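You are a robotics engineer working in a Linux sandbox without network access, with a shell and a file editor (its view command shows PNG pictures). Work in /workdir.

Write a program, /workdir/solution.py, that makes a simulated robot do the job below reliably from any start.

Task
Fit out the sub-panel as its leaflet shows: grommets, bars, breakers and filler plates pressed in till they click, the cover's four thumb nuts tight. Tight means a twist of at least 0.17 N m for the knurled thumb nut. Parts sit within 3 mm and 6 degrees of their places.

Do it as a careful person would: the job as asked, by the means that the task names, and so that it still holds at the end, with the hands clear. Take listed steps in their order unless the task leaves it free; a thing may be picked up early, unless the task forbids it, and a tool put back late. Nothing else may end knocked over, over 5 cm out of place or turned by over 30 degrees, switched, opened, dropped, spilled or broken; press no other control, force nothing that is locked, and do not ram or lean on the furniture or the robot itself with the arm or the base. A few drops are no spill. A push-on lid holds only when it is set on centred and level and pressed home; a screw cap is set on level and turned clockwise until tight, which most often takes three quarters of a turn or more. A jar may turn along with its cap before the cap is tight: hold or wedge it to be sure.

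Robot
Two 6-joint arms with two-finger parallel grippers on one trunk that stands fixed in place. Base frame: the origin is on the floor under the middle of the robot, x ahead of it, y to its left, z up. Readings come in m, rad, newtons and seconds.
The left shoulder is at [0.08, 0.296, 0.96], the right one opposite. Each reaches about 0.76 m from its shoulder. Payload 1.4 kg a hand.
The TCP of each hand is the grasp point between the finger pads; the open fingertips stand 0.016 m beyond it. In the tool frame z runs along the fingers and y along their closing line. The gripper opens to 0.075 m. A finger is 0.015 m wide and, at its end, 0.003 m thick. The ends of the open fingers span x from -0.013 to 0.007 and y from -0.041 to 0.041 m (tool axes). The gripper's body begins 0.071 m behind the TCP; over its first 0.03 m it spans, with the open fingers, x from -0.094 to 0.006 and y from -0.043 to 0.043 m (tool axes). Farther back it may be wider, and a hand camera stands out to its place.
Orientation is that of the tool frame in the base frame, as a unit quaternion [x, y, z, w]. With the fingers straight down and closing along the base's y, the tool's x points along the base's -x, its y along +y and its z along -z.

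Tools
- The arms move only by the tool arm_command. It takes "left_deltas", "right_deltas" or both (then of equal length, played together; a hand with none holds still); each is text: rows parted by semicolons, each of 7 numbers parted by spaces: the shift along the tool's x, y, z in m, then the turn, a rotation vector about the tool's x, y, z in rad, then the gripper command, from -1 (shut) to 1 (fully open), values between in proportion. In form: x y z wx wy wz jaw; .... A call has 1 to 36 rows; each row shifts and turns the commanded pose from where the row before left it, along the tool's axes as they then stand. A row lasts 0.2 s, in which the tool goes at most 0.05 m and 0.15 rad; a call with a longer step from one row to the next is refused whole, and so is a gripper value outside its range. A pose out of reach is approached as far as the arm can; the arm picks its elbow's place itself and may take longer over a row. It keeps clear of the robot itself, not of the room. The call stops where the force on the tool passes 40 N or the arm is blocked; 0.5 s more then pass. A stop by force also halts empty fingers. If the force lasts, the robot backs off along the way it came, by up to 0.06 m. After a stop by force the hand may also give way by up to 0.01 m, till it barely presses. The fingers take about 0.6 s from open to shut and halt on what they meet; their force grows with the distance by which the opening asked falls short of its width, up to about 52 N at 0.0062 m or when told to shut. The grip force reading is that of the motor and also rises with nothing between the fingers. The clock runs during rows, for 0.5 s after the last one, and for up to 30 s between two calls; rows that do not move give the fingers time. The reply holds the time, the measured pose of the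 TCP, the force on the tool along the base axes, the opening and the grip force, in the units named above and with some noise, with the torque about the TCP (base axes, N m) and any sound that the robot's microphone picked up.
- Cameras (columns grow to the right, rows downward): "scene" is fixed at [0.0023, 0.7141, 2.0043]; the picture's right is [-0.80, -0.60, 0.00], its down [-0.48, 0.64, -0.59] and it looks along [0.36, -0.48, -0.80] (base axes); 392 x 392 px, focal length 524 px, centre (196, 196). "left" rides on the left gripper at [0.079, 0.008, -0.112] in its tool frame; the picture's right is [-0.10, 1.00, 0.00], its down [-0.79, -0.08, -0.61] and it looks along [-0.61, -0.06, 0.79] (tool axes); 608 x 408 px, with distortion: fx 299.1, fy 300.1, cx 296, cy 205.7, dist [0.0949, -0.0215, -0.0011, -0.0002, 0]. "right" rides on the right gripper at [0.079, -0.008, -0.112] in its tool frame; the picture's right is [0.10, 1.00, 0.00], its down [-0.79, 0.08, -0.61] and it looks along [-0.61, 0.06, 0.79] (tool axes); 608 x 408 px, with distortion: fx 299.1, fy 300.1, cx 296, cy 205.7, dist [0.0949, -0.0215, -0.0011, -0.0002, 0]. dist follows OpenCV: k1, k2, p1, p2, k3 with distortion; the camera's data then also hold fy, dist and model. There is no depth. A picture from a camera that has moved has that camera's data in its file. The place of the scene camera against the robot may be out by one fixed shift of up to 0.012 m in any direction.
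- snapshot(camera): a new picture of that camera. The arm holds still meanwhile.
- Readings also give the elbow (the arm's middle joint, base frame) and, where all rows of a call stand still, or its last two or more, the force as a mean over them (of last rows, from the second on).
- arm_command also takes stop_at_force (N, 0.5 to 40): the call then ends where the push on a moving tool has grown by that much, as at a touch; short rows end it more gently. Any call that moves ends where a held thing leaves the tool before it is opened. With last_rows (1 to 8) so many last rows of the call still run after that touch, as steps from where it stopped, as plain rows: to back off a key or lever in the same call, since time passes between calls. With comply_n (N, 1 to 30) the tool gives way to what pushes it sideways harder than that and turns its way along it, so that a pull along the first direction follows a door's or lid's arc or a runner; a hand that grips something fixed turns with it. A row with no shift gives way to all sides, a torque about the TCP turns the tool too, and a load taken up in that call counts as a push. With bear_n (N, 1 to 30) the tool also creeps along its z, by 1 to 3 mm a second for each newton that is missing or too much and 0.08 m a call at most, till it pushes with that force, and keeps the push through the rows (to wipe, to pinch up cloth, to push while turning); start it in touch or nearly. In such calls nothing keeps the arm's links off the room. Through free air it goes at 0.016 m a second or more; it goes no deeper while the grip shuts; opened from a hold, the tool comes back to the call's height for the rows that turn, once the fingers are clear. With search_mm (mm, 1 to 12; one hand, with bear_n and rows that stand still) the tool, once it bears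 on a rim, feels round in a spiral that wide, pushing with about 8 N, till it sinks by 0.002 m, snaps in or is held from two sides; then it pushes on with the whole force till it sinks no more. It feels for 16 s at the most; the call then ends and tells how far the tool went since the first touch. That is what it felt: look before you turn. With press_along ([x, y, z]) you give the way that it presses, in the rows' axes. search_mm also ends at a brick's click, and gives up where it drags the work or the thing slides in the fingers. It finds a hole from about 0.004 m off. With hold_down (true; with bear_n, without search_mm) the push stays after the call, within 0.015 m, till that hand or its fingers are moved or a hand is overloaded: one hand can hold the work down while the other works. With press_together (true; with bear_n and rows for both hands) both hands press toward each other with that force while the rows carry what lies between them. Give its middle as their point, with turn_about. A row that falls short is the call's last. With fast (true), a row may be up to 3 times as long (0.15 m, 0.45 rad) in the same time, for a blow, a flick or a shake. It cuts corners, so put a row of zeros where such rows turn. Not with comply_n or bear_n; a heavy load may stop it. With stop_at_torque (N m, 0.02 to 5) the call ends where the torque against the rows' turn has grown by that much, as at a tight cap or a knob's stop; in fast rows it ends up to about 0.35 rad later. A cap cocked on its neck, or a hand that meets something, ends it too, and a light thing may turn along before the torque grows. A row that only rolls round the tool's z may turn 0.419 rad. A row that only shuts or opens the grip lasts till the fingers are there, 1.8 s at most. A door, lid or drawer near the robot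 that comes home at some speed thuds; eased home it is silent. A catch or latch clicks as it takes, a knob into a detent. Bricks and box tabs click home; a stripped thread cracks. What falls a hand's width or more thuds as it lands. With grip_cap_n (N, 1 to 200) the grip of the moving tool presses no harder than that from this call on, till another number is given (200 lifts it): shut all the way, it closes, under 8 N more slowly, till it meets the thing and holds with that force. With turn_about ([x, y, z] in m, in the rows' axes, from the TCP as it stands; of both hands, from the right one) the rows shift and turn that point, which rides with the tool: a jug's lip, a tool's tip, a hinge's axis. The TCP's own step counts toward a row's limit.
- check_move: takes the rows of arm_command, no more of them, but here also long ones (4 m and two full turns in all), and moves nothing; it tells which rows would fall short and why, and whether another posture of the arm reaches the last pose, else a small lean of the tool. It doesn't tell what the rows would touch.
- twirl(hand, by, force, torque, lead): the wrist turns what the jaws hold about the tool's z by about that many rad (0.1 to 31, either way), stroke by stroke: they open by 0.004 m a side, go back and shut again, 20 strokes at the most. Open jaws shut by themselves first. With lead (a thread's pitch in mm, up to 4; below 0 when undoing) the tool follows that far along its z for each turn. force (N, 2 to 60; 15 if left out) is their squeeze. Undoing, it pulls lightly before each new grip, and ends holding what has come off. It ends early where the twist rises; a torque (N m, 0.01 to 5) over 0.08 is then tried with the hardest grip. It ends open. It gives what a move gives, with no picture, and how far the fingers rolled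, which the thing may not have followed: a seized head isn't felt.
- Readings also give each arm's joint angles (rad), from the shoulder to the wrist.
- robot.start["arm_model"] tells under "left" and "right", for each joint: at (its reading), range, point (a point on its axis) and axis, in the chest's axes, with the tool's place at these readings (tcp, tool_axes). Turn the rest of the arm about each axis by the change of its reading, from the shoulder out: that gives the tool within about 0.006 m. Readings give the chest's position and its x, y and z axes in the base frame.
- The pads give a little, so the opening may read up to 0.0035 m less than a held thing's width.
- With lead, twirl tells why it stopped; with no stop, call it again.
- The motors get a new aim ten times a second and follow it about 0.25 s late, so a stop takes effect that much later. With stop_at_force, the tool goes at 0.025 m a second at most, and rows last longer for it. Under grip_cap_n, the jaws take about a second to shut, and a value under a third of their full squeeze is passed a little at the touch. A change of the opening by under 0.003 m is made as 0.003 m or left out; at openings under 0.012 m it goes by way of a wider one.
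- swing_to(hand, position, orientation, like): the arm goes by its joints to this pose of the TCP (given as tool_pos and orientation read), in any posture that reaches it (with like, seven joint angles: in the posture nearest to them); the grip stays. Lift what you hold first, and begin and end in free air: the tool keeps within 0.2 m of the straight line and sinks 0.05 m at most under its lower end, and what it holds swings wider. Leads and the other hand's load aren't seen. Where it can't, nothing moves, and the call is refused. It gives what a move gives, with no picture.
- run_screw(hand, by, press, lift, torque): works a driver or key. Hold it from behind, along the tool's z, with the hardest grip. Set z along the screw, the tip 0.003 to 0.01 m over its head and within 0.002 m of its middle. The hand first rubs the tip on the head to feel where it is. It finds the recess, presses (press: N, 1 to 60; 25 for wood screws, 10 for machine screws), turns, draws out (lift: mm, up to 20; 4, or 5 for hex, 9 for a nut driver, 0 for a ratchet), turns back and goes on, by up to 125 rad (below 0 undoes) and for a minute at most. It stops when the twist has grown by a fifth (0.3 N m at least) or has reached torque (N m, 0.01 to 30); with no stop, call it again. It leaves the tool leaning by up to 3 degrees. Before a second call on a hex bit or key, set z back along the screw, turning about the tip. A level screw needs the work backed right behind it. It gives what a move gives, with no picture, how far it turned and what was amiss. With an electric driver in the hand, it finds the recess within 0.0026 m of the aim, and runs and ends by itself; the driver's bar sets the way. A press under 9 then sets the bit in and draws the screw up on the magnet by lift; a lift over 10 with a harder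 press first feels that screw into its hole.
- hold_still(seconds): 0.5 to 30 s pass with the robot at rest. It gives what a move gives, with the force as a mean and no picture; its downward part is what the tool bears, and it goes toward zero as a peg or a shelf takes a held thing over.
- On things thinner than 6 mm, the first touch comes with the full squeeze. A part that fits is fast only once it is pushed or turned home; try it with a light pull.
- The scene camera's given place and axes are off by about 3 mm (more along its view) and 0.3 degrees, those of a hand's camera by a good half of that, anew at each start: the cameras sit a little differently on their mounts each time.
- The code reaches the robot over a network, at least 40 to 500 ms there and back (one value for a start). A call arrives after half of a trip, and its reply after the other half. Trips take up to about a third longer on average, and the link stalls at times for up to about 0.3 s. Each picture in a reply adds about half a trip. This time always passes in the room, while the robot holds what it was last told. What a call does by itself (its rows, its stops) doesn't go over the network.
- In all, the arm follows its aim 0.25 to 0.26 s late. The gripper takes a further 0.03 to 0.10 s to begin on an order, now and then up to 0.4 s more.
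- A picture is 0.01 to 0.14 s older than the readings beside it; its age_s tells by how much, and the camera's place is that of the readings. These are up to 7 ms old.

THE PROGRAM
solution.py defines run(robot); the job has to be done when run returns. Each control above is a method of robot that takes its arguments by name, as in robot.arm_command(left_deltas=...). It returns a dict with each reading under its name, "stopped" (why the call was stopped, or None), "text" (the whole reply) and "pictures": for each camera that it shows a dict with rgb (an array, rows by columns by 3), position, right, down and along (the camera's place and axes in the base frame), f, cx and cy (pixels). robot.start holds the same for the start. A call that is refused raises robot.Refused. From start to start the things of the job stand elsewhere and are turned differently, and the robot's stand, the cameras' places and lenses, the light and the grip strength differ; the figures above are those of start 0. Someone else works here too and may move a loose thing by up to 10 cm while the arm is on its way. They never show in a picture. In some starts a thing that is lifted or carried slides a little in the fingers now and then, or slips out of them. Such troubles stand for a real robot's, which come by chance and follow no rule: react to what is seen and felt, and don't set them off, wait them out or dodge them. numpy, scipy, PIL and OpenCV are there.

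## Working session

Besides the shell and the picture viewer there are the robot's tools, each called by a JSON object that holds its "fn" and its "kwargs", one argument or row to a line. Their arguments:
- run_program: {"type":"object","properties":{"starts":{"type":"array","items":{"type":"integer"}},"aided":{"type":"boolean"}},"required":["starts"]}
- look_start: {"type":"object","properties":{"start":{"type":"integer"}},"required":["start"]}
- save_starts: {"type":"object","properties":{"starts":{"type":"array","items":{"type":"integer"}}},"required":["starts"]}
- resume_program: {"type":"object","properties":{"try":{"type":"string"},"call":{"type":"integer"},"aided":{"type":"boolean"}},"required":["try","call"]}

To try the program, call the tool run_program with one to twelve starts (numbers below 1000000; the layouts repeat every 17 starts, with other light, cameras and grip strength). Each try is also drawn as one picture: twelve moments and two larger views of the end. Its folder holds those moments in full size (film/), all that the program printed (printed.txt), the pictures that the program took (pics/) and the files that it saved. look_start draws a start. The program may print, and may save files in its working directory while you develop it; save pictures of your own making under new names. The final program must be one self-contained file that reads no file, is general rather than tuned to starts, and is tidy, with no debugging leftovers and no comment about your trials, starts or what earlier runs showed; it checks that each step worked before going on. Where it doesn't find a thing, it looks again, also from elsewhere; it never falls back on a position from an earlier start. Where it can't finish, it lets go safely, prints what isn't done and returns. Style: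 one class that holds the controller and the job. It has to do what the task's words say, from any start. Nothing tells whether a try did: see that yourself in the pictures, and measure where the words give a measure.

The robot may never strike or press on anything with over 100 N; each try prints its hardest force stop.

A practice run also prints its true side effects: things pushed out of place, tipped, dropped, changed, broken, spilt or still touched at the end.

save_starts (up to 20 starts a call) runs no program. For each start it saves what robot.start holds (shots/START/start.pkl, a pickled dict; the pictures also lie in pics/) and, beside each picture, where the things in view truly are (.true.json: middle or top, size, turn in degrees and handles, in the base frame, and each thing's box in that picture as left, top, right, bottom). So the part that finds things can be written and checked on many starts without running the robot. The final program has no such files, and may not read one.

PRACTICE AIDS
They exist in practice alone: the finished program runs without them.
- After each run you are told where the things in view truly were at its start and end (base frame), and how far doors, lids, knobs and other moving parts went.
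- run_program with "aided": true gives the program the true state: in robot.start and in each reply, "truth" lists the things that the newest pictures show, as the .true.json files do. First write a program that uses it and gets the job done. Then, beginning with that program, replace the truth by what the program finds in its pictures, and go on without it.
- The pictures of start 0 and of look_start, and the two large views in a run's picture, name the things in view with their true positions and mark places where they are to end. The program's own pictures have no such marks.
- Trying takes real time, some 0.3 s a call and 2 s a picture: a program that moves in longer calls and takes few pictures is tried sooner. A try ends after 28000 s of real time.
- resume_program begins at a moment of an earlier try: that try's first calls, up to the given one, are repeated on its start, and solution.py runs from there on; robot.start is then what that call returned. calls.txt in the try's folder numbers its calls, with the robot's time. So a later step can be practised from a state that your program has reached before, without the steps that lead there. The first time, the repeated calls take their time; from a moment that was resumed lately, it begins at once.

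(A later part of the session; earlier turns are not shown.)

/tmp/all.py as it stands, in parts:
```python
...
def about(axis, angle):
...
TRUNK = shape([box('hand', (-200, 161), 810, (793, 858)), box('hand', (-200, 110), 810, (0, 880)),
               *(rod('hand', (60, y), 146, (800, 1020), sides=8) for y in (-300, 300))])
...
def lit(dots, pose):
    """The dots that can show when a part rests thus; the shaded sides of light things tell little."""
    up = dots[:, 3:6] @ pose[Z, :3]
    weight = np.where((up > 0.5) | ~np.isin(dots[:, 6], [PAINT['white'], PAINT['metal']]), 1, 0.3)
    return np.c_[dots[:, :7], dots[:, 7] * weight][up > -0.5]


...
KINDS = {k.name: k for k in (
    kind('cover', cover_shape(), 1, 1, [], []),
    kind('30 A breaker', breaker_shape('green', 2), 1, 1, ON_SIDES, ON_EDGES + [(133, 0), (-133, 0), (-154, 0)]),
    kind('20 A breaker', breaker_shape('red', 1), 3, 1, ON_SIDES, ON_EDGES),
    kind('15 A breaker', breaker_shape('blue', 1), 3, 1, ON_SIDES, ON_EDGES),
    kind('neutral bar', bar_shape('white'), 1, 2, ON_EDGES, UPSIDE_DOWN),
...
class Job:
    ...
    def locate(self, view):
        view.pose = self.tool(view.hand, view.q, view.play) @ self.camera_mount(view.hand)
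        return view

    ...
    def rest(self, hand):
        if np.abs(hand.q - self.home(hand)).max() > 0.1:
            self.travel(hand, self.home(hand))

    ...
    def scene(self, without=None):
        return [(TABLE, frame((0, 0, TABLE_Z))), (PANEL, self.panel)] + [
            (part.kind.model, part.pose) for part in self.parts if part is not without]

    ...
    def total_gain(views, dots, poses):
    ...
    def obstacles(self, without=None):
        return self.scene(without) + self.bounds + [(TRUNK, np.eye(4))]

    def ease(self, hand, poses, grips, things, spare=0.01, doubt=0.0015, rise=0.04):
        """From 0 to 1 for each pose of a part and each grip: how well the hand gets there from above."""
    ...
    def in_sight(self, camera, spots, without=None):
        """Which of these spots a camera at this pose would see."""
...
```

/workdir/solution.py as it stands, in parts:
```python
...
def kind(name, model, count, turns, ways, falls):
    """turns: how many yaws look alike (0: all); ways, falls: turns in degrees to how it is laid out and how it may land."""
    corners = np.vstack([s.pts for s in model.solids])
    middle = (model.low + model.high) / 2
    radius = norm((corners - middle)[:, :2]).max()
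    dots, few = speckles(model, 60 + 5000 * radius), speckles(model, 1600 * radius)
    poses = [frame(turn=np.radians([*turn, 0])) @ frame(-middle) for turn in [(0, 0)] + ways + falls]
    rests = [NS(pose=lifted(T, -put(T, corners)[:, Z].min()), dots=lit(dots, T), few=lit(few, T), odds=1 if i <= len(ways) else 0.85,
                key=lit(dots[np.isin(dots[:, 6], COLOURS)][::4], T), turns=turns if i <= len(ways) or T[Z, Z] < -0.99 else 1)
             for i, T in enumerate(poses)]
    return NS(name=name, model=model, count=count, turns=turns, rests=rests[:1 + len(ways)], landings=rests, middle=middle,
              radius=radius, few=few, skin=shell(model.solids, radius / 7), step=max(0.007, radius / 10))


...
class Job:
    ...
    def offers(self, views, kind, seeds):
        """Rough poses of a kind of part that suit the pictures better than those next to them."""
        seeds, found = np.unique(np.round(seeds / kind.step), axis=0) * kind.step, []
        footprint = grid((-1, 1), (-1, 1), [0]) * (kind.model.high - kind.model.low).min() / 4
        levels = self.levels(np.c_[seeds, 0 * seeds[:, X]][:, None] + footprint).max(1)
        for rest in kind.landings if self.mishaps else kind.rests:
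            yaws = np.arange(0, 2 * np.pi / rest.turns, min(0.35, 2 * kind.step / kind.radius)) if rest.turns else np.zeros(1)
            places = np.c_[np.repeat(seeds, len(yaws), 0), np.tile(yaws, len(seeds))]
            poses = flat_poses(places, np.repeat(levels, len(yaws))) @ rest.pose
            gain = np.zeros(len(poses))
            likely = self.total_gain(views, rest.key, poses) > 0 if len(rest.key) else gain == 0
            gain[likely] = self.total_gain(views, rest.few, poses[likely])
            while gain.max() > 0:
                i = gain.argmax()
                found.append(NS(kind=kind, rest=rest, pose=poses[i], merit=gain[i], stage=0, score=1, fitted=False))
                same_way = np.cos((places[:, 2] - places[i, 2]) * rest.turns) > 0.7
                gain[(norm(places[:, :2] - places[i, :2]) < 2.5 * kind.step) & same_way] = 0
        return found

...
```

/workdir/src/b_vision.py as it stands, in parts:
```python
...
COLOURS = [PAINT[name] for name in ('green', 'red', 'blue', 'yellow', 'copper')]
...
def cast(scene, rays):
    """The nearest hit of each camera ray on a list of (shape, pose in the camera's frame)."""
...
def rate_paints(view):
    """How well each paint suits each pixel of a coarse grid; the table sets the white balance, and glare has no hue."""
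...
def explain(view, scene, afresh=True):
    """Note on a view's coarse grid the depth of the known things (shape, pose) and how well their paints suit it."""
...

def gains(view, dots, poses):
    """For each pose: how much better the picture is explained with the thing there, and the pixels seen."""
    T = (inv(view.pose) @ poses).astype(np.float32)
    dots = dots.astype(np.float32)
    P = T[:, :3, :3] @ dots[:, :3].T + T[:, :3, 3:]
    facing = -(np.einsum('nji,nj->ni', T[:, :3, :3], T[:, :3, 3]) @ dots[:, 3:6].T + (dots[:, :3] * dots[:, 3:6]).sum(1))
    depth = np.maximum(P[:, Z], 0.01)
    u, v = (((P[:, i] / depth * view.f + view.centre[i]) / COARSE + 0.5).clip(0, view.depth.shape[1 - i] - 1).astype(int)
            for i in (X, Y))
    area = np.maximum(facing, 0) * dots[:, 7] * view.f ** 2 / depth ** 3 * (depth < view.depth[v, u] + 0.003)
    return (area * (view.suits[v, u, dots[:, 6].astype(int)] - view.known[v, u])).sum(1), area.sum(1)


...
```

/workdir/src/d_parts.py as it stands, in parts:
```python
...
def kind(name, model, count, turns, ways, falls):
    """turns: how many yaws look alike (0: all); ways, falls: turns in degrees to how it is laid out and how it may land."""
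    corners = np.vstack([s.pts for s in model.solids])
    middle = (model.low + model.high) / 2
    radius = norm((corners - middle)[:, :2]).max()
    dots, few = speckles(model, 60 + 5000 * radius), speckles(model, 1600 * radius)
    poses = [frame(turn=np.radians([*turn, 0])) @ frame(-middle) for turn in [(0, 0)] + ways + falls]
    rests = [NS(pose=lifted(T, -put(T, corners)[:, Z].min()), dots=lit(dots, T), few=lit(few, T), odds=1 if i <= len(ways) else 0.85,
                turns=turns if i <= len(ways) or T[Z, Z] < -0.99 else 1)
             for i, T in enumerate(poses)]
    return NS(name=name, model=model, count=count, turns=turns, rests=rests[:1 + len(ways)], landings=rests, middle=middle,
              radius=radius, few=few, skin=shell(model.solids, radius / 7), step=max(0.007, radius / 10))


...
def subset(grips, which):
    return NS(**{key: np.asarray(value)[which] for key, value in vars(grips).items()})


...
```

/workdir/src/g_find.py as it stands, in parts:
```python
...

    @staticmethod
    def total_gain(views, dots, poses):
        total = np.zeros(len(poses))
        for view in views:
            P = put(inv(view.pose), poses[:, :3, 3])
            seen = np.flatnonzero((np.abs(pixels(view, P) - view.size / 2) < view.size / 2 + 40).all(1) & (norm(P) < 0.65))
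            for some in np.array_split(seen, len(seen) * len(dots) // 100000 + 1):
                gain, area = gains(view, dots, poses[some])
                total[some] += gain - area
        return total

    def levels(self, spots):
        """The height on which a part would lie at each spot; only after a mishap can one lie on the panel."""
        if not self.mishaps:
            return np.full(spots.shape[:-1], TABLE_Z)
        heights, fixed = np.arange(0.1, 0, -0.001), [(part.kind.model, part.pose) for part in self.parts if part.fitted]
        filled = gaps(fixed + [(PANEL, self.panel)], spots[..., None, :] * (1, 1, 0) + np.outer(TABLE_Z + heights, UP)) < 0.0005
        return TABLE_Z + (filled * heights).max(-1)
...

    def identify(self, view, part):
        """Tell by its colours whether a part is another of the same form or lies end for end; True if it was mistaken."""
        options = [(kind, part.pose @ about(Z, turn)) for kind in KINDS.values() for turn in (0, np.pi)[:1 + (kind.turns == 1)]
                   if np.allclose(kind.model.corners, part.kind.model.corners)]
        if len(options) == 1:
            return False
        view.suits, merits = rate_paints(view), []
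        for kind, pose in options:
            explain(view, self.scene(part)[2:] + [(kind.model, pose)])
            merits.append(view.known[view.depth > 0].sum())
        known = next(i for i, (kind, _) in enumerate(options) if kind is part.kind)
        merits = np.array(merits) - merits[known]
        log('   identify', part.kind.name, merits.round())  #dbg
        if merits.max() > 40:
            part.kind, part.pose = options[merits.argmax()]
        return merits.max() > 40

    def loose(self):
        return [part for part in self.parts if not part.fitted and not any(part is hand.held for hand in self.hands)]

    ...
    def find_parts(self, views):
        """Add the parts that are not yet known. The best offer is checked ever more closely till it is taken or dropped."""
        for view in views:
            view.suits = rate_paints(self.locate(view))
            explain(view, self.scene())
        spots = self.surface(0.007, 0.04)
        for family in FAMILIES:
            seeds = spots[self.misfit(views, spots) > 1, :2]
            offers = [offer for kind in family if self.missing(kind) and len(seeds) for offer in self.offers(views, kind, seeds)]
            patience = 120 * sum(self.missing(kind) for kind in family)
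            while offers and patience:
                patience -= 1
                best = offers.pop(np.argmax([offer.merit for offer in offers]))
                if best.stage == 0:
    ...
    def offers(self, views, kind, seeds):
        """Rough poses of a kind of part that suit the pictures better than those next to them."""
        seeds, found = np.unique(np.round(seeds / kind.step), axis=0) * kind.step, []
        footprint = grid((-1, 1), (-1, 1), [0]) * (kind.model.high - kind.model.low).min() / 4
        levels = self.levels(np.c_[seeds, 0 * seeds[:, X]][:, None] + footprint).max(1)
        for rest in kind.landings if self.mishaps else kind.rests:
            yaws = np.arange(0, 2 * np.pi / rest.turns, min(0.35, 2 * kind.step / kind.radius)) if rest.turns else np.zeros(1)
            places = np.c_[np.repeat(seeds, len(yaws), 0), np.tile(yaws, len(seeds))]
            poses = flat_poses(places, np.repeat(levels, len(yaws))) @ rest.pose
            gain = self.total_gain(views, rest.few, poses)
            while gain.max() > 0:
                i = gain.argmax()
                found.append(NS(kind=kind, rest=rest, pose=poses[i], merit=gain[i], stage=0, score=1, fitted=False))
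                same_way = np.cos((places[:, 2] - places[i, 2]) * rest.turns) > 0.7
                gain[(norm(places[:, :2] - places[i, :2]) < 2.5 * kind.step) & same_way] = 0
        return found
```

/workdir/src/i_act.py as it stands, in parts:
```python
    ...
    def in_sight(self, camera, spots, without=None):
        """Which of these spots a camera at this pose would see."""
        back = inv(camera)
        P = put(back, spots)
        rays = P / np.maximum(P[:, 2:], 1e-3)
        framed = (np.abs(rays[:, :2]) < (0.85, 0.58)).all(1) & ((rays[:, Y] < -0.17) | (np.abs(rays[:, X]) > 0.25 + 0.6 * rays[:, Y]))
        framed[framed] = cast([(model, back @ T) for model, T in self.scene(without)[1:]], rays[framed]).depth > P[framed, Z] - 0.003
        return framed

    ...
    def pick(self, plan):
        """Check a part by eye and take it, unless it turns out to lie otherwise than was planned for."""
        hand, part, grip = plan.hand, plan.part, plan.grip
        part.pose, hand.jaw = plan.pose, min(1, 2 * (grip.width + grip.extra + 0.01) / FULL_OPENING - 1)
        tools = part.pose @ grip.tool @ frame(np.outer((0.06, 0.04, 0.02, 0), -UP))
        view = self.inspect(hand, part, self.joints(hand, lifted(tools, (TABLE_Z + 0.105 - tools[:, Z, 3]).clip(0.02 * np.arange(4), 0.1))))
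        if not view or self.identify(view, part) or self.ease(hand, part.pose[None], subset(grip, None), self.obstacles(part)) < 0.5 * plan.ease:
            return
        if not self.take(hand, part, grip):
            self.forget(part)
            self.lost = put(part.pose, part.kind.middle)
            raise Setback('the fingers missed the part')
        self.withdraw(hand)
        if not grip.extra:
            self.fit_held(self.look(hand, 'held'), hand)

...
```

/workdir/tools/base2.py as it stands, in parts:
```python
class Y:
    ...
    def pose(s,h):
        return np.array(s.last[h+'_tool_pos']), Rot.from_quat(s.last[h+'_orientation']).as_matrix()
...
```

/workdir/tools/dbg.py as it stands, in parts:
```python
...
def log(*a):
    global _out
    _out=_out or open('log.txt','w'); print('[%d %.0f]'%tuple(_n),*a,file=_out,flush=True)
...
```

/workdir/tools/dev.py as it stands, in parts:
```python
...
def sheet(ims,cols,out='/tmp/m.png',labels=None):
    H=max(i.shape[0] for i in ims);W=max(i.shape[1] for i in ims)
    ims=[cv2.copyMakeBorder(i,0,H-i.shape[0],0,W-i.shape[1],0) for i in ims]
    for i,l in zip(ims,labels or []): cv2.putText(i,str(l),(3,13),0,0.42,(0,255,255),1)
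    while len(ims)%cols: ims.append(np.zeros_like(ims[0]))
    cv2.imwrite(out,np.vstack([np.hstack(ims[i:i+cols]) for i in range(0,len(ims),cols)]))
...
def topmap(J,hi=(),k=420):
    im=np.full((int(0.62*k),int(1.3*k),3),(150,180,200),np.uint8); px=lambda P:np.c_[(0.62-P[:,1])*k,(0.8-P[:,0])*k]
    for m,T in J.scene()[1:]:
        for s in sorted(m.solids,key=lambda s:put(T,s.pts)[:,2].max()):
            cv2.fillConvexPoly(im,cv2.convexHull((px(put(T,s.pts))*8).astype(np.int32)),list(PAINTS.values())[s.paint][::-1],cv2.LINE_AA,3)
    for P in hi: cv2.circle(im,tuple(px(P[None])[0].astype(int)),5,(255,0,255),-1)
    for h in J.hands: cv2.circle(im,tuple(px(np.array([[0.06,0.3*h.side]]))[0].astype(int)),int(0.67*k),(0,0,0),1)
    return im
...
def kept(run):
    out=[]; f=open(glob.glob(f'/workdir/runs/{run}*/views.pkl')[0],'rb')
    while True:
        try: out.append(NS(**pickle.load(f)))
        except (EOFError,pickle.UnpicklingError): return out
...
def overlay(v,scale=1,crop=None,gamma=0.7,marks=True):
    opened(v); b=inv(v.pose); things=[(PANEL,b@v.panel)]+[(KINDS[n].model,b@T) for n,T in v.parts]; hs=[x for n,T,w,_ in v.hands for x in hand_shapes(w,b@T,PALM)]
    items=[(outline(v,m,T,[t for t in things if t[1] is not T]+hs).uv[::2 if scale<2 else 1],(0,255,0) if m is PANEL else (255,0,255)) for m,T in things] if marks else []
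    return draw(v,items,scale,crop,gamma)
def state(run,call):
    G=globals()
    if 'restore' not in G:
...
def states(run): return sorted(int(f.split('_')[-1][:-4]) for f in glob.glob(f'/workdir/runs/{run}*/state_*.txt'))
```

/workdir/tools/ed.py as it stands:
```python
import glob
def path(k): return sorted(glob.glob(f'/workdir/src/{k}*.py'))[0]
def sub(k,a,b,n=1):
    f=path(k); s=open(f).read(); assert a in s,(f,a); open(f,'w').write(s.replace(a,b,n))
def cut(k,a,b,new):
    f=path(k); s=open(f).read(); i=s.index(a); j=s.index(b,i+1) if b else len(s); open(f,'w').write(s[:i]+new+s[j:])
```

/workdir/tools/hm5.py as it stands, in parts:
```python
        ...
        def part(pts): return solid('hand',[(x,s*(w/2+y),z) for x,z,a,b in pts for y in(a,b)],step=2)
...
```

```bash
cd /workdir; tools/sg 041_start48 3,4,16,18 | cut -c1-330 | head -70
```

```text
149 ASIDE neutral bar left v0.34 extra 4 (.224 .074)
164 PUSH nut right v0.32 (.223 -.256) (-0.001 -.096) 0.011 | pushed (.4 .4) | pushed [1.1 1.6 0.6] | pushed [0.1 2. 0.] | pushed (.4 .4) | pushed [-0.9 -0.2 -0.4] | pushed [-1.1 1.4 -0.1] | pushed [0.3 0.6 -0.4] | pushed [1.5 0.4 0.5] | pushed (-0.5 .4) | FORGET nut (.222 -.345) v34 | SEARCH 3 | found nut (.223 -.343) 0.75 2601
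189 PUSH nut left v0.23 (.226 -.147) (.003 .236) 0.011 | pushed [-0.4 -3.1 0.9] | pushed [-0.3 -3.2 1.6] | pushed [-0.3 -2.9 0.6] | pushed [-0.8 -1. 0.5] | pushed [-1.2 0.5 0.2] | pushed [-0.4 -1.1 0.5] | pushed [-1.2 0.2 0.4] | pushed [-0.7 -0.2 -0.] | pushed [-0.1 1.2 -0.5] | pushed [-1.4 -1. -0.] | pushed [-1. 0.8 0.5] | FORG
222 PUSH nut left v0.44 (.225 -.022) (.001 .096) 0.011 | pushed [0.4 -1.4 -0.8] | pushed [-1. -2.6 0.4] | pushed [-0.6 -1.7 0.6] | pushed (.1 -.7) | pushed [-1.7 -0.9 -0.2] | pushed [-1.4 0.8 -0.2] | pushed (-0.3 -.3) | pushed [-0.2 -0.2 -0.7] | pushed [-0.9 -0.8 -0.2] | FORGET nut (.227 .069) v42 | SEARCH 3 | found nut (.225 .0
246 PUSH filler plate left v0.23 (.177 -.066) (.002 .156) 0.011 | FORGET filler plate (.177 -.066) v46 | SEARCH 2
252 PUSH nut left v0.14 (.179 -.142) (.002 .216) 0.011 | FORGET nut (.179 -.142) v49 | SEARCH 2
258 ASIDE 15 A left v1.01 extra 0 (.428 .298)
269 SETBACK the white seat there is no place to lay the part
276 pick neutral bar left d1 v0.18 >hand over ease 0.73 (.318 .277)
284 hand over left d1 v0.27 | seat right d0 v0.97 | dn -0.7 0.4 2.7 | click25
325 SETBACK the green seat no ground bar within reach | SEARCH 8
325 SETBACK the green seat no ground bar within reach | SEARCH 8
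348 SETBACK the green seat no ground bar within reach | SEARCH 12 | found ground bar (.257 .277) 0.63 19294 | found filler plate (.244 .153) 0.64 8642
380 pick ground bar left d0 v0.68 >seat ease 0.97 (.257 .277) | seat left d0 v0.97 | dn 2.1 -0.3 1.3 | click20
415 pick 30 A left d1 v0.34 >hand over ease 0.99 (.478 .142)
wound 6.1 True
1262 SETBACK stud 4 no nut within reach | SEARCH 8 | found filler plate (.177 -.068) 0.55 2983 | found nut (.179 -.143) 0.51 654
1281 SETBACK stud 4 no nut within reach | SEARCH 12
    ... 1 more alike
1346 SETBACK stud 4 no nut within reach | SEARCH 12 | found filler plate (.244 .153) 0.61 9482
1375 SETBACK stud 4 no nut within reach | SEARCH 12 | found filler plate (.244 .153) 0.59 9885 | found filler plate (.177 -.067) 0.59 7422 | found nut (.179 -.142) 0.61 2122
    ... 1 more alike
1433 SETBACK stud 4 no nut within reach
1433 pick filler plate right d0 v0.40 >seat ease 1.00 (.245 .153)
1467 PUSH filler plate left v0.06 (.178 -.067) (.001 .058) 0.011 | pushed [-1.4 -0.7 -0.8] | pushed [-1. -1.1 -0.3] | pushed [-1.5 -0.3 0.2] | pushed [-0. 0.3 -0.5] | pushed [-1. -0.1 -0.3] | FORGET filler plate (.177 -.013) v224 | SEARCH 3 | found filler plate (.166 -.018) 0.51 6795
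1487 SETBACK slot 10 no filler plate within reach | SEARCH 8
    ... 3 more alike
1597 SETBACK slot 10 no filler plate within reach | SEARCH 12 | found filler plate (.165 -.019) 0.53 12258 | found nut (.179 -.143) 0.69 2859
1630 SETBACK slot 10 no filler plate within reach | SEARCH 12 | found nut (.18 -.143) 0.62 1863
1662 SETBACK slot 10 no filler plate within reach
```

```bash
cd /workdir/tools; ./r <<'E'
V=kept('041_start48'); print(states('041_start48')[:12]); J=state('041_start48',states('041_start48')[0])
sheet([overlay(V[i],1) for i in (46,49,47,50,224)]+[topmap(J,k=460)],3,labels=[46,49,47,50,224,''])
E
cat /tmp/a.txt /tmp/b.txt
```

```text
[48, 57, 88, 97, 121, 130, 149, 300, 325, 390, 415, 438]
17 106s 14 / 17 err 1.0 2.8 0.57/162471 0.68/19847 0.56/7740 0.73/1557 ['20 A breaker', '15 A breaker']
     MISS 20 A breaker [0.617, 0.151, 0.752] t90 -> none
     MISS 15 A breaker [0.733, 0.222, 0.752] t90 -> none
     MISS 15 A breaker [0.639, 0.229, 0.752] t90 -> none
     MISS 15 A breaker [0.499, 0.117, 0.777] t0 -> none
     MISS 20 A breaker [0.54, 0.21, 0.777] t0 -> none
19 76s 19 / 19 err 0.7 1.6 0.53/195688 0.57/10872 0.59/4569 0.65/943 
21 52s 19 / 19 err 0.5 0.9 0.61/235192 0.56/3175 0.69/6415 0.72/1160 
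23 100s 13 / 18 err 0.6 1.4 0.66/377690 0.57/32236 0.60/6792 0.69/2152 ['20 A breaker', '15 A breaker']
     MISS 20 A breaker [0.507, 0.194, 0.777] t0 -> none
     MISS 15 A breaker [0.482, 0.257, 0.777] t0 -> none
     MISS 15 A breaker [0.528, 0.34, 0.752] t90 -> none
     MISS 20 A breaker [0.529, 0.443, 0.752] t90 -> none
     MISS 15 A breaker [0.242, 0.015, 0.752] t90 -> none
25 119s 14 / 18 err 0.8 1.7 0.63/277083 0.59/25105 0.65/8003 0.64/1254 ['30 A breaker', '20 A breaker', '15 A breaker']
     MISS 20 A breaker [0.454, 0.376, 0.752] t90 -> none
     MISS 15 A breaker [0.601, 0.233, 0.752] t90 -> none
     MISS 20 A breaker [0.416, 0.456, 0.777] t0 -> none
     MISS 15 A breaker [0.477, 0.178, 0.777] t0 -> none
     MISS 30 A breaker [0.454, 0.274, 0.766] t90 -> none
27 93s 15 / 16 err 0.8 1.7 0.60/191865 0.60/26660 0.68/5332 0.65/1796 ['20 A breaker', '15 A breaker']
     MISS 15 A breaker [0.435, 0.485, 0.752] t90 -> none
     MISS 15 A breaker [0.387, 0.189, 0.777] t0 -> none
     MISS 20 A breaker [0.602, 0.391, 0.752] t90 -> none
     MISS 15 A breaker [0.478, 0.192, 0.752] t90 -> none
18 85s 16 / 16 err 0.8 1.7 0.60/138544 0.61/22158 0.69/8062 0.70/1293 ['20 A breaker', '15 A breaker']
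     MISS 20 A breaker [0.705, 0.142, 0.752] t90 -> none
     MISS 15 A breaker [0.672, 0.217, 0.752] t90 -> none
     MISS 20 A breaker [0.632, 0.309, 0.752] t90 -> none
20 80s 18 / 19 err 0.9 1.9 0.58/135993 0.61/22356 0.61/7597 0.71/1693 ['20 A breaker']
     MISS 20 A breaker [0.609, -0.037, 0.777] t0 -> none
22 95s 14 / 19 err 0.6 1.1 0.59/354818 0.55/35959 0.60/6945 0.59/1085 ['20 A breaker', '15 A breaker']
     MISS 20 A breaker [0.65, 0.232, 0.752] t90 -> none
     MISS 15 A breaker [0.657, 0.317, 0.752] t90 -> none
     MISS 15 A breaker [0.424, 0.158, 0.752] t90 -> none
     MISS 15 A breaker [0.513, 0.095, 0.752] t90 -> none
     MISS 20 A breaker [0.561, 0.17, 0.752] t90 -> none
24 106s 14 / 19 err 0.8 1.3 0.65/250567 0.62/28020 0.64/6267 0.73/1467 ['20 A breaker', '15 A breaker', 'filler plate']
     MISS 20 A breaker [0.634, 0.135, 0.752] t90 -> none
     MISS 15 A breaker [0.63, 0.214, 0.752] t90 -> none
     MISS 20 A breaker [0.668, 0.048, 0.777] t0 -> none
     MISS 15 A breaker [0.47, 0.141, 0.777] t0 -> none
     MISS filler plate [0.53, 0.381, 0.749] t0 -> none
26 78s 18 / 17 err 0.7 1.7 0.61/168594 0.60/16204 0.65/7891 0.69/2165 ['15 A breaker']
     MISS 15 A breaker [0.512, 0.206, 0.777] t0 -> none
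28 115s 16 / 17 err 0.9 1.7 0.64/273915 0.56/16731 0.59/6315 0.64/1702 ['20 A breaker', 'neutral bar']
     MISS neutral bar [0.563, 0.516, 0.748] t90 -> none
     MISS 20 A breaker [0.579, 0.233, 0.777] t0 -> none
     MISS 20 A breaker [0.552, 0.426, 0.777] t0 -> none
```

View /tmp/m.png

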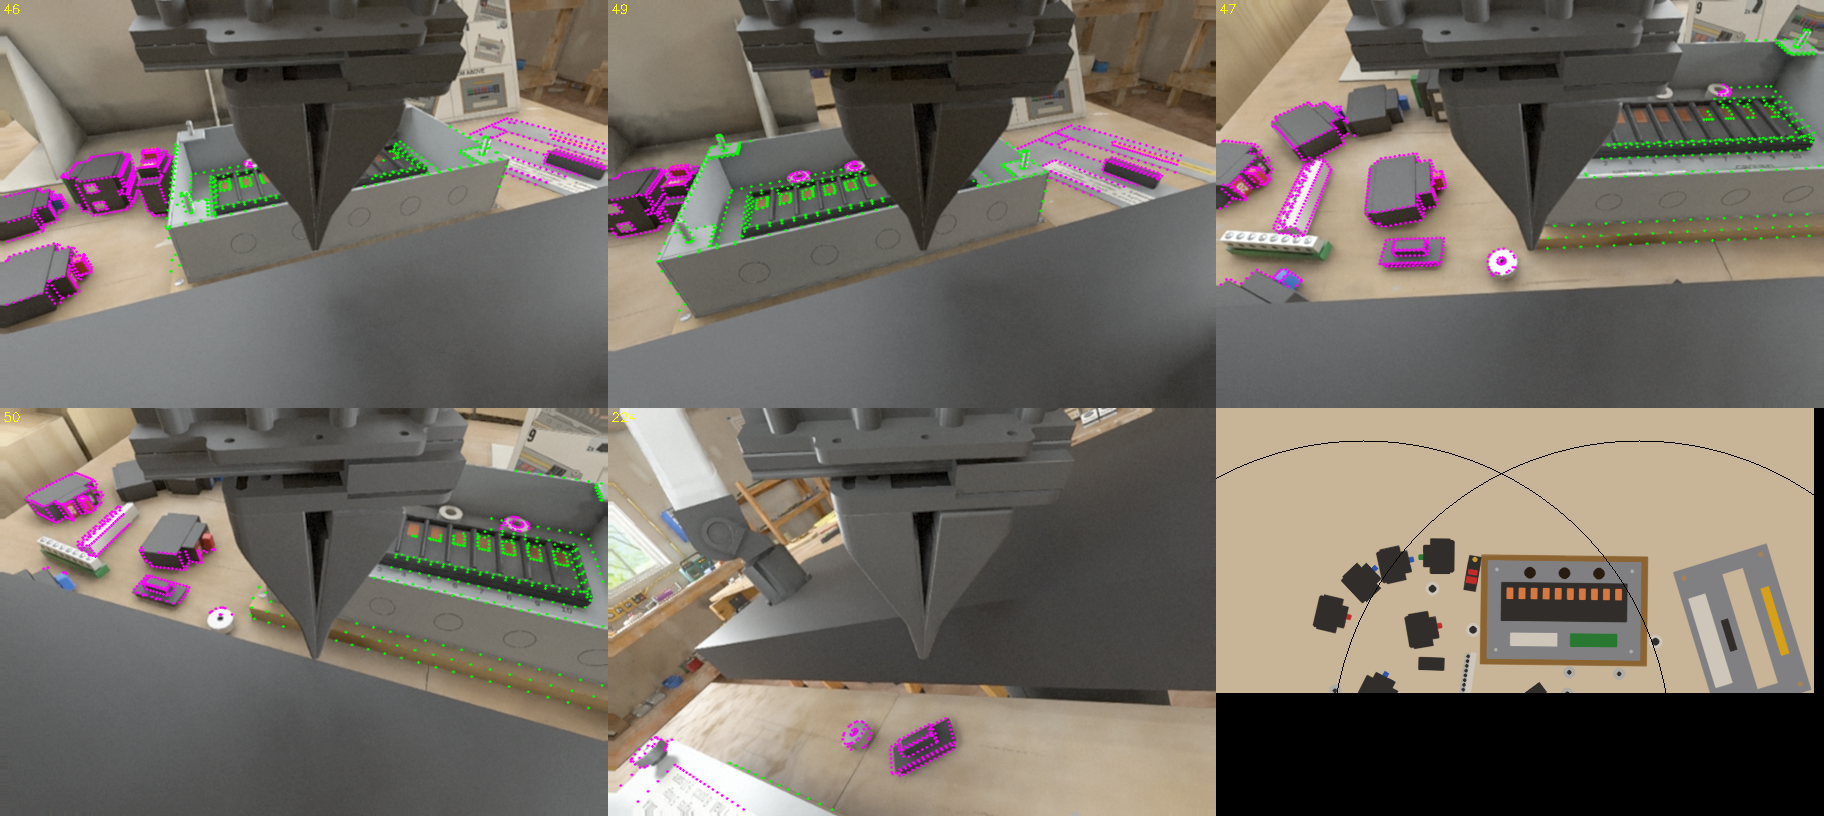

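```bash
kill -- -$(cat /tmp/bash_jobs.1000/9ca794debf16/pid); pkill -f d11.py; cd /workdir/tools; cat > /tmp/e.py <<'E'
from ed import *
sub('g','''            gain = self.total_gain(views, rest.few, poses)
''','''            gain = np.zeros(len(poses))
            likely = self.total_gain(views, rest.key, poses) > 0 if kind.turns == 1 else gain == 0
            gain[likely] = self.total_gain(views, rest.few, poses[likely])
''')
sub('d','''                turns=turns if''','''                key=lit(dots[np.isin(dots[:, 6], COLOURS)][::4], T), turns=turns if''')
cut('g','    def identify','    def loose','''    @staticmethod
    def identify(views, part):
        """Tell by its colours whether a part is another of the same form or lies end for end; True if it was mistaken."""
        kinds = [part.kind] + [kind for kind in KINDS.values() if kind is not part.kind and np.allclose(kind.model.corners, part.kind.model.corners)]
        options = [(kind, part.pose @ about(Z, turn)) for kind in kinds for turn in (0, np.pi)[:1 + (kind.turns == 1)]]
        merits = np.array([sum(exact_gain(view, kind.model, pose) for view in views) for kind, pose in options])
        if len(options) > 1: log('   identify', part.kind.name, (merits - merits[0]).round())  #dbg
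        if merits.max() > merits[0] + 40:
            part.kind, part.pose = options[merits.argmax()]
        return merits.max() > merits[0] + 40

    def read_paints(self, view, without=None):
        view.suits = rate_paints(self.locate(view))
        explain(view, self.scene(without))
        return view

''')
sub('g','''            view.suits = rate_paints(self.locate(view))
            explain(view, self.scene())
''','''            self.read_paints(view)
''')
sub('g','''                    log('found\'''','''                    self.identify(views, best)
                    log('found\'''')
sub('b','''def gains(view''','''def exact_gain(view, model, pose):
    """How much better a view is explained with one more thing in it."""
    trial = NS(**{**vars(view), 'depth': view.depth.copy(), 'known': view.known.copy()})
    explain(trial, [(model, pose)], afresh=False)
    return (trial.known - view.known).sum()


def gains(view''')
sub('i_act','''        if not view or self.identify(view, part) or self.ease(hand, part.pose[None], subset(grip, None), self.obstacles(part)) < 0.5 * plan.ease:
            return
''','''        if not view or self.identify([self.read_paints(view, part)], part):
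            return
        if self.ease(hand, part.pose[None], subset(grip, None), self.obstacles(part)) < 0.5 * plan.ease:
            return
''')
sub('i_act','''        framed[framed] = cast([(model, back @ T) for model, T in self.scene(without)[1:]], rays[framed])''','''        things = self.scene(without)[1:] + [(TRUNK, np.eye(4))]
        framed[framed] = cast([(model, back @ T) for model, T in things], rays[framed])''')
E
PYTHONPATH=. python3 /tmp/e.py; TO=570 ./par d11.py "RUNS[::2]" "RUNS[1::2]"
```

```text
17 60s 19 / 17 err 1.1 2.6 0.57/162471 0.57/8514 0.56/7740 0.73/1557 
19 24s 19 / 19 err 0.7 1.6 0.53/195688 0.58/10872 0.59/4569 0.65/943 
21 13s 19 / 19 err 0.5 0.9 0.61/235192 0.56/3175 0.69/6415 0.72/1160 
23 46s 19 / 18 err 0.6 1.4 0.66/377690 0.57/6737 0.60/6792 0.69/2152 
25 61s 19 / 18 err 0.8 1.8 0.63/277083 0.58/15404 0.65/8003 0.64/1254 
27 22s 19 / 16 err 0.8 1.9 0.60/191865 0.52/9710 0.68/5332 0.65/1796 
29 42s 19 / 19 err 0.7 1.5 0.51/114106 0.59/9782 0.64/4152 0.70/1565 
31 41s 19 / 19 err 0.5 1.0 0.61/116942 0.64/18032 0.63/7528 0.72/2375 
33 17s 19 / 19 err 0.9 2.2 0.65/340526 0.59/6284 0.60/5671 0.58/1334 
36 31s 19 / 16 err 0.7 1.3 0.58/211835 0.64/9290 0.68/10470 0.72/1871 
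34 20s 19 / 18 err 1.0 2.1 0.62/226222 0.52/7475 0.65/4953 0.74/2522 
40 55s 19 / 17 err 0.6 1.6 0.54/177460 0.52/4704 0.61/5494 0.60/1761 
43 71s 18 / 18 err 0.6 1.2 0.59/245243 0.64/14841 0.59/6453 0.62/1248 ['grommet']
     MISS grommet [0.657, 0.049, 0.75] t0 -> none
47 34s 19 / 16 err 0.8 1.3 0.62/262345 0.52/18770 0.67/10112 0.76/1755 
18 22s 19 / 16 err 0.9 2.2 0.60/138544 0.61/12732 0.69/8062 0.70/1293 
20 26s 19 / 19 err 0.8 1.9 0.58/135993 0.61/14297 0.61/7597 0.71/1693 
22 30s 19 / 19 err 0.7 2.0 0.59/354818 0.51/8740 0.60/6945 0.59/1085 
24 51s 17 / 19 err 0.9 1.6 0.65/250567 0.62/4751 0.44/2385 0.73/1467 ['20 A breaker']
     MISS 20 A breaker [0.634, 0.135, 0.752] t90 -> none
     MISS 20 A breaker [0.668, 0.048, 0.777] t0 -> none
     MISS filler plate [0.53, 0.381, 0.749] t0 -> filler plate d=6 t0 dy6 sc 0.44
26 21s 19 / 17 err 0.6 1.7 0.61/168594 0.60/10528 0.65/7891 0.69/2165 
28 63s 18 / 17 err 1.0 1.6 0.64/273915 0.56/3720 0.59/6315 0.64/1702 ['neutral bar']
     MISS neutral bar [0.563, 0.516, 0.748] t90 -> none
30 31s 19 / 17 err 1.0 1.8 0.54/120211 0.58/18539 0.59/6997 0.68/1661 
32 25s 19 / 16 err 0.6 2.3 0.54/174816 0.59/2977 0.64/5838 0.70/142 
35 20s 19 / 19 err 0.8 2.1 0.61/195788 0.62/20444 0.63/9624 0.73/1876 
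39 15s 19 / 19 err 0.8 1.6 0.64/256188 0.57/10553 0.64/4512 0.62/942 
37 49s 19 / 16 err 0.8 1.6 0.58/168481 0.58/6993 0.57/5922 0.71/1453 
42 23s 19 / 17 err 0.7 1.5 0.61/162756 0.65/7891 0.68/11149 0.68/1008 
45 35s 19 / 17 err 0.6 1.2 0.56/147445 0.57/5056 0.54/6877 0.68/2092 
48 35s 19 / 18 err 0.7 1.3 0.67/322300 0.64/15515 0.62/8584 0.72/1872 
```

```bash
cd /workdir
cat tools/dry.py; cat tools/clumsy.py; tools/seg 041_start48 252 284 | cut -c1-200
```

```text
from dev import *
import resource
import dev; vars(dev)['seek']=lambda *a,**k:NS(score=0,count=0,T=np.eye(4))
class Dry(Job):
    def note(s,t): s.trace.append(t)
    def send(s,hand,aims,**o):
        aims=np.array(aims); sl=slack(hand.arm,aims)
        hand.aim=aims[-1].copy(); hand.q=hand.aim.copy()
        if not hand.held: hand.width=(hand.jaw+1)/2*FULL_OPENING
        s.carry()
    def move(s,hand,postures,step=0.04,free=True,**o):
        k=np.vstack([hand.q,postures]); path=np.vstack([np.linspace(a,b,2+int(np.abs(b-a).max()/0.05)) for a,b in zip(k,k[1:])])
        who=[f.f_code.co_name for f in (sys._getframe(i) for i in range(1,5))]
        if who[0]=='travel':
            r=s.room_along(hand,path).min()
            if r<0.002: s.note('[%s room %.0f]'%(who[1],r*1000))
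        sl=slack(hand.arm,path).min()
        if sl<-0.02: s.note('[%s/%s slack %.2f]'%(who[1],who[2],sl))
        s.send(hand,[k[-1]])
    def settle(s,hand,T,*a,**k): hand.q=s.joints(hand,T); hand.aim=hand.q.copy(); s.carry(); return 0
    def look(s,hand,tag=''): s.carry(); return NS(pose=s.tool(hand)@s.camera_mount(hand))
    def review(s,*a): return True
    def identify(s,*a): return False
    def recheck(s,*a): return 1
    def seen_pose(s,view,thing,pose,*a): return pose
    def search(s,*a,**k): pass
    def fit_held(s,view,hand): return True
    def check_ends(s,*a): pass
    def take(s,hand,part,grip):
        s.reach(hand,part.pose@grip.tool)
        hand.held,hand.grip=part,NS(**vars(grip),seen=False,lay=part.pose); hand.width=grip.width; hand.jaw=-1; r=s.random.normal(size=3)
        hand.grip.tool=grip.tool@frame(PAD)@frame((r[0]*0.001,0,r[1]*0.001),(0,r[2]*0.02,0))@frame(-PAD); s.carry(); return True
    def pick(s,plan): s.note('%s%02d%s'%(plan.hand.name[0],getattr(plan,'value',0)*99,'~' if plan.grip.extra else '')); Job.pick(s,plan)
    def forget(s,part): pass
    def push(s,plan): s.note('<%s %s%s %.2f %s>'%(plan.part.kind.name[-4:],plan.hand.name[0],' stick' if plan.pick else int(plan.width*1000),plan.value,(plan.shift[:2]*1000).round())); Job.push(s,plan)
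    def hand_over(s,hand,step): s.note('h'); Job.hand_over(s,hand,step)
    def stand(s,hand,step): s.note('s'); Job.stand(s,hand,step)
    def put_down(s,*a): s.note('P'); Job.put_down(s,*a)
    def push_home(s,hand,seat):
        T=s.hover(hand,seat); s.slide(hand,T); s.leave(hand,s.panel@seat,0.005); return True
    lay_cover=push_home
    def start_nut(s,hand,seat): return s.push_home(hand,seat)
    def wind(s,nut):
        a=s.best_arc(nut); s.note('a%d/%.0f'%(len(a.tools)*3,np.degrees(np.arccos(-a.tools[0,Z,Z])))); s.rest(s.other(a.hand)); a.hand.jaw=0
        s.travel(a.hand,s.joints(a.hand,lifted(a.tools[0],0.04))); return True
def loaded(s,cls=Dry):
    J=cls(NS(start=records(sorted(glob.glob(f'/workdir/runs/03[478]_start{s%100}'))[-1].split('/')[-1],'files')[0][2],Refused=KeyError)); J.panel,E,P=pickle.load(open(f'/workdir/data/lay_{s}.pkl','rb'))
    for h,e in zip(J.hands,E): h.errors=e; h.q=J.home(h); h.aim=h.q.copy()
    J.parts=[NS(kind=KINDS[n],pose=T,fitted=False) for n,T in P]; J.bounds=[(BACKDROP,J.panel)]; J.misfit=lambda v,s:0*s[:,0]; J.lay_out([]); J.trace=[]
    return J
def dry(s,tasks=range(19)):
    J=loaded(s); line=[]; t=time.process_time()
    for i,tk in enumerate(LEAFLET):
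        J.trace=[]; c=[p for p in J.loose() if p.kind is tk.kind]
        if not c: J.parts.append(NS(kind=tk.kind,pose=J.panel@tk.seat,fitted=True)); line.append('%d:--'%i); continue
        try:
            if i not in tasks: raise StopIteration
            J.step(tk)
        except (Setback,StopIteration) as e:
            c=[J.holder().held] if J.holder() else c
            if i in tasks: J.note('FAIL(%s %s)'%(str(e)[:12],[put(p.pose,p.kind.middle).round(2)[:2].tolist() for p in c]))
            c[0].pose,c[0].fitted=J.panel@tk.seat,True
            for h in J.hands: h.held=None; h.q=J.home(h); h.aim=h.q.copy()
        if i in tasks: line.append('%d:%s'%(i,''.join(J.trace)))
    print(s,'%.0fs %dMB'%(time.process_time()-t,resource.getrusage(0).ru_maxrss//1000),*line,flush=True)
if __name__=='__main__':
    for s in eval(sys.argv[1]): dry(s,eval(sys.argv[2]) if len(sys.argv)>2 else range(19))
CLUMSY=[(0.481,-0.184),(0.464,0.018),(0.473,-0.026)]; OTHERS=[(0.559,-0.084),(0.52,-0.032),(0.431,-0.025),(0.474,-0.083),(0.36,-0.136)]
_travel=Job.travel
def _drop(s,hand,where):
    log('DROPTEST',where,hand.held.kind.name,s.tool(hand)[:3,3].round(3))
    hand.jaw=min(1,2*(hand.width+0.02)/FULL_OPENING-1); s.command(hand,np.zeros((3,6))); hand.jaw=-1; s.command(hand,np.zeros((5,6))); s.check_hold(hand)
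def travel(s,hand,goal):
    on=hand.held and not s.other(hand).held and hand.held.kind.name!='cover' and s.mishaps==0 and norm(s.panel[:2,3]-CLUMSY).min()<norm(s.panel[:2,3]-OTHERS).min()
    r=np.random.default_rng(_n[0]).uniform()
    over=lambda: gaps([(PANEL,s.panel)],(s.tool(hand)[:3,3]*(1,1,0)+(0,0,0.75))[None],0.05)[0]<0.03
    if on and r<0.22 and not over():
        s.slide(hand,s.tool(hand,s.raised(hand,s.tool(hand),0.3*r))); _drop(s,hand,'early')
    _travel(s,hand,goal)
    if on and r>0.8 and (not over() or hand.held.kind.name in('thumb nut','filler plate')): _drop(s,hand,'late')
Job.travel=travel
252 panel 0.53 363 [0.7 -0.6 1. 7.9 5.7 2.5] [0.5 -0.5 1. 7.7 5.8 2.6]
252 view 48 search
252 PUSH thumb nut left value 0.14 [0.179 -0.142 0.748] [0.002 0.216 0.] 0.011
252 travel left way 0 room 5 ends [16. 16.]
254 panel 0.55 766 [0.6 -0. 0.2 0.3 1.7 2.1] [0.4 -0.1 0.2 0.1 1.7 2.1]
254 view 49 inspect
254 FORGET thumb nut [0.179 -0.142 0.748]
254 SEARCH 2 [0.17923294 -0.14197628 0.74751298] ['filler plate', 'thumb nut']
254 travel left way 0 room 5 ends [16. 16.]
256 panel 0.58 614 [1.4 -0.2 0.5 0.4 -2.8 -0.4] [1.2 -0.2 0.4 0.2 -2.4 -0.3]
256 view 50 search
256 travel left way 0 room 6 ends [16. 16.]
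258 panel 0.52 528 [0.7 -2. 1.6 3. 17.4 9.9] [0.6 -1.9 1.6 3.2 17.3 10.]
258 view 51 search
258 ASIDE 15 A breaker left value 1.01 extra 0 [0.428 0.298 0.752]
258 travel left way 1 room 3 ends [16. 11.]
260 view 52 inspect
260 recheck 20 A breaker 0.49 207/866 [-1.1 0.2 -1.6] [-1. -0. 4.]
260 recheck 15 A breaker 0.54 165/866 [-1.1 0.6 -1.8] [-0. 0. 12.]
260 recheck 15 A breaker 0.65 197/866 [-0.5 -1.2 -2.2] [-0. 1. 8.]
260 identify 15 A breaker [-263. -292. 0. -126.]
260 travel left way 1 room 2 ends [14. 13.]
264 settle 2.5/-0 3.2/-1 0.9/-0 [0. -0.9 -0.4]
266 settle 1.6/1 0.3/0 [0.2 -0.3 0.2]
267 closed 63.3 of 65.0 56.2
269 view 53 held
269 held 0.54 162 [1. -0.5 -0.6 -1.1 -5.5 -10.3]
269 SETBACK the white seat there is no place to lay the part
269 travel left way 1 room 4 ends [15. 16.]
272 settle 2.0/2 1.4/0 [0.2 -1.4 0.1]
276 view 54 stood
276 recheck 15 A breaker 0.64 137/866 [-0.1 1. -2.6] [0. 0. 2.]
276 pick neutral bar left depth 1 value 0.18 then hand over ease 0.73 [0.318 0.277 0.748]
276 travel left way 0 room 6 ends [16. 16.]
278 view 55 inspect
278 recheck 20 A breaker 0.59 231/866 [-0.1 1.3 -0.4] [-1. 0. 13.]
278 recheck 20 A breaker 0.50 186/866 [-1.3 0.7 -1.7] [1. 0. 3.]
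278 recheck 15 A breaker 0.53 91/866 [0.6 0.3 0.] [-0. 0. 0.]
278 recheck neutral bar 0.54 140/836 [-1.4 -0.2 -0.1] [-0. -0. 6.]
278 identify neutral bar [0. -2107.]
278 travel left way 0 room 6 ends [16. 16.]
280 settle 1.2/1 [1.1 -0.7 1.]
281 settle 0.6/1 [0.2 -0.6 1.1]
282 closed 22.4 of 22.0 55.9
284 view 56 held
284 held 0.42 149 [-0.5 -0.7 -0.3 0.3 0.4 -9.5]
284 held 0.42 149 [-0.5 -0.7 -0.3 0.3 0.5 -9.7]
284 held 0.58 148 [-1.7 -0.8 0.2 0.7 -110.4 -12.6]
284 hand over left depth 1 value 0.27
284 travel left way 0 room 6 ends [16. 16.]
```

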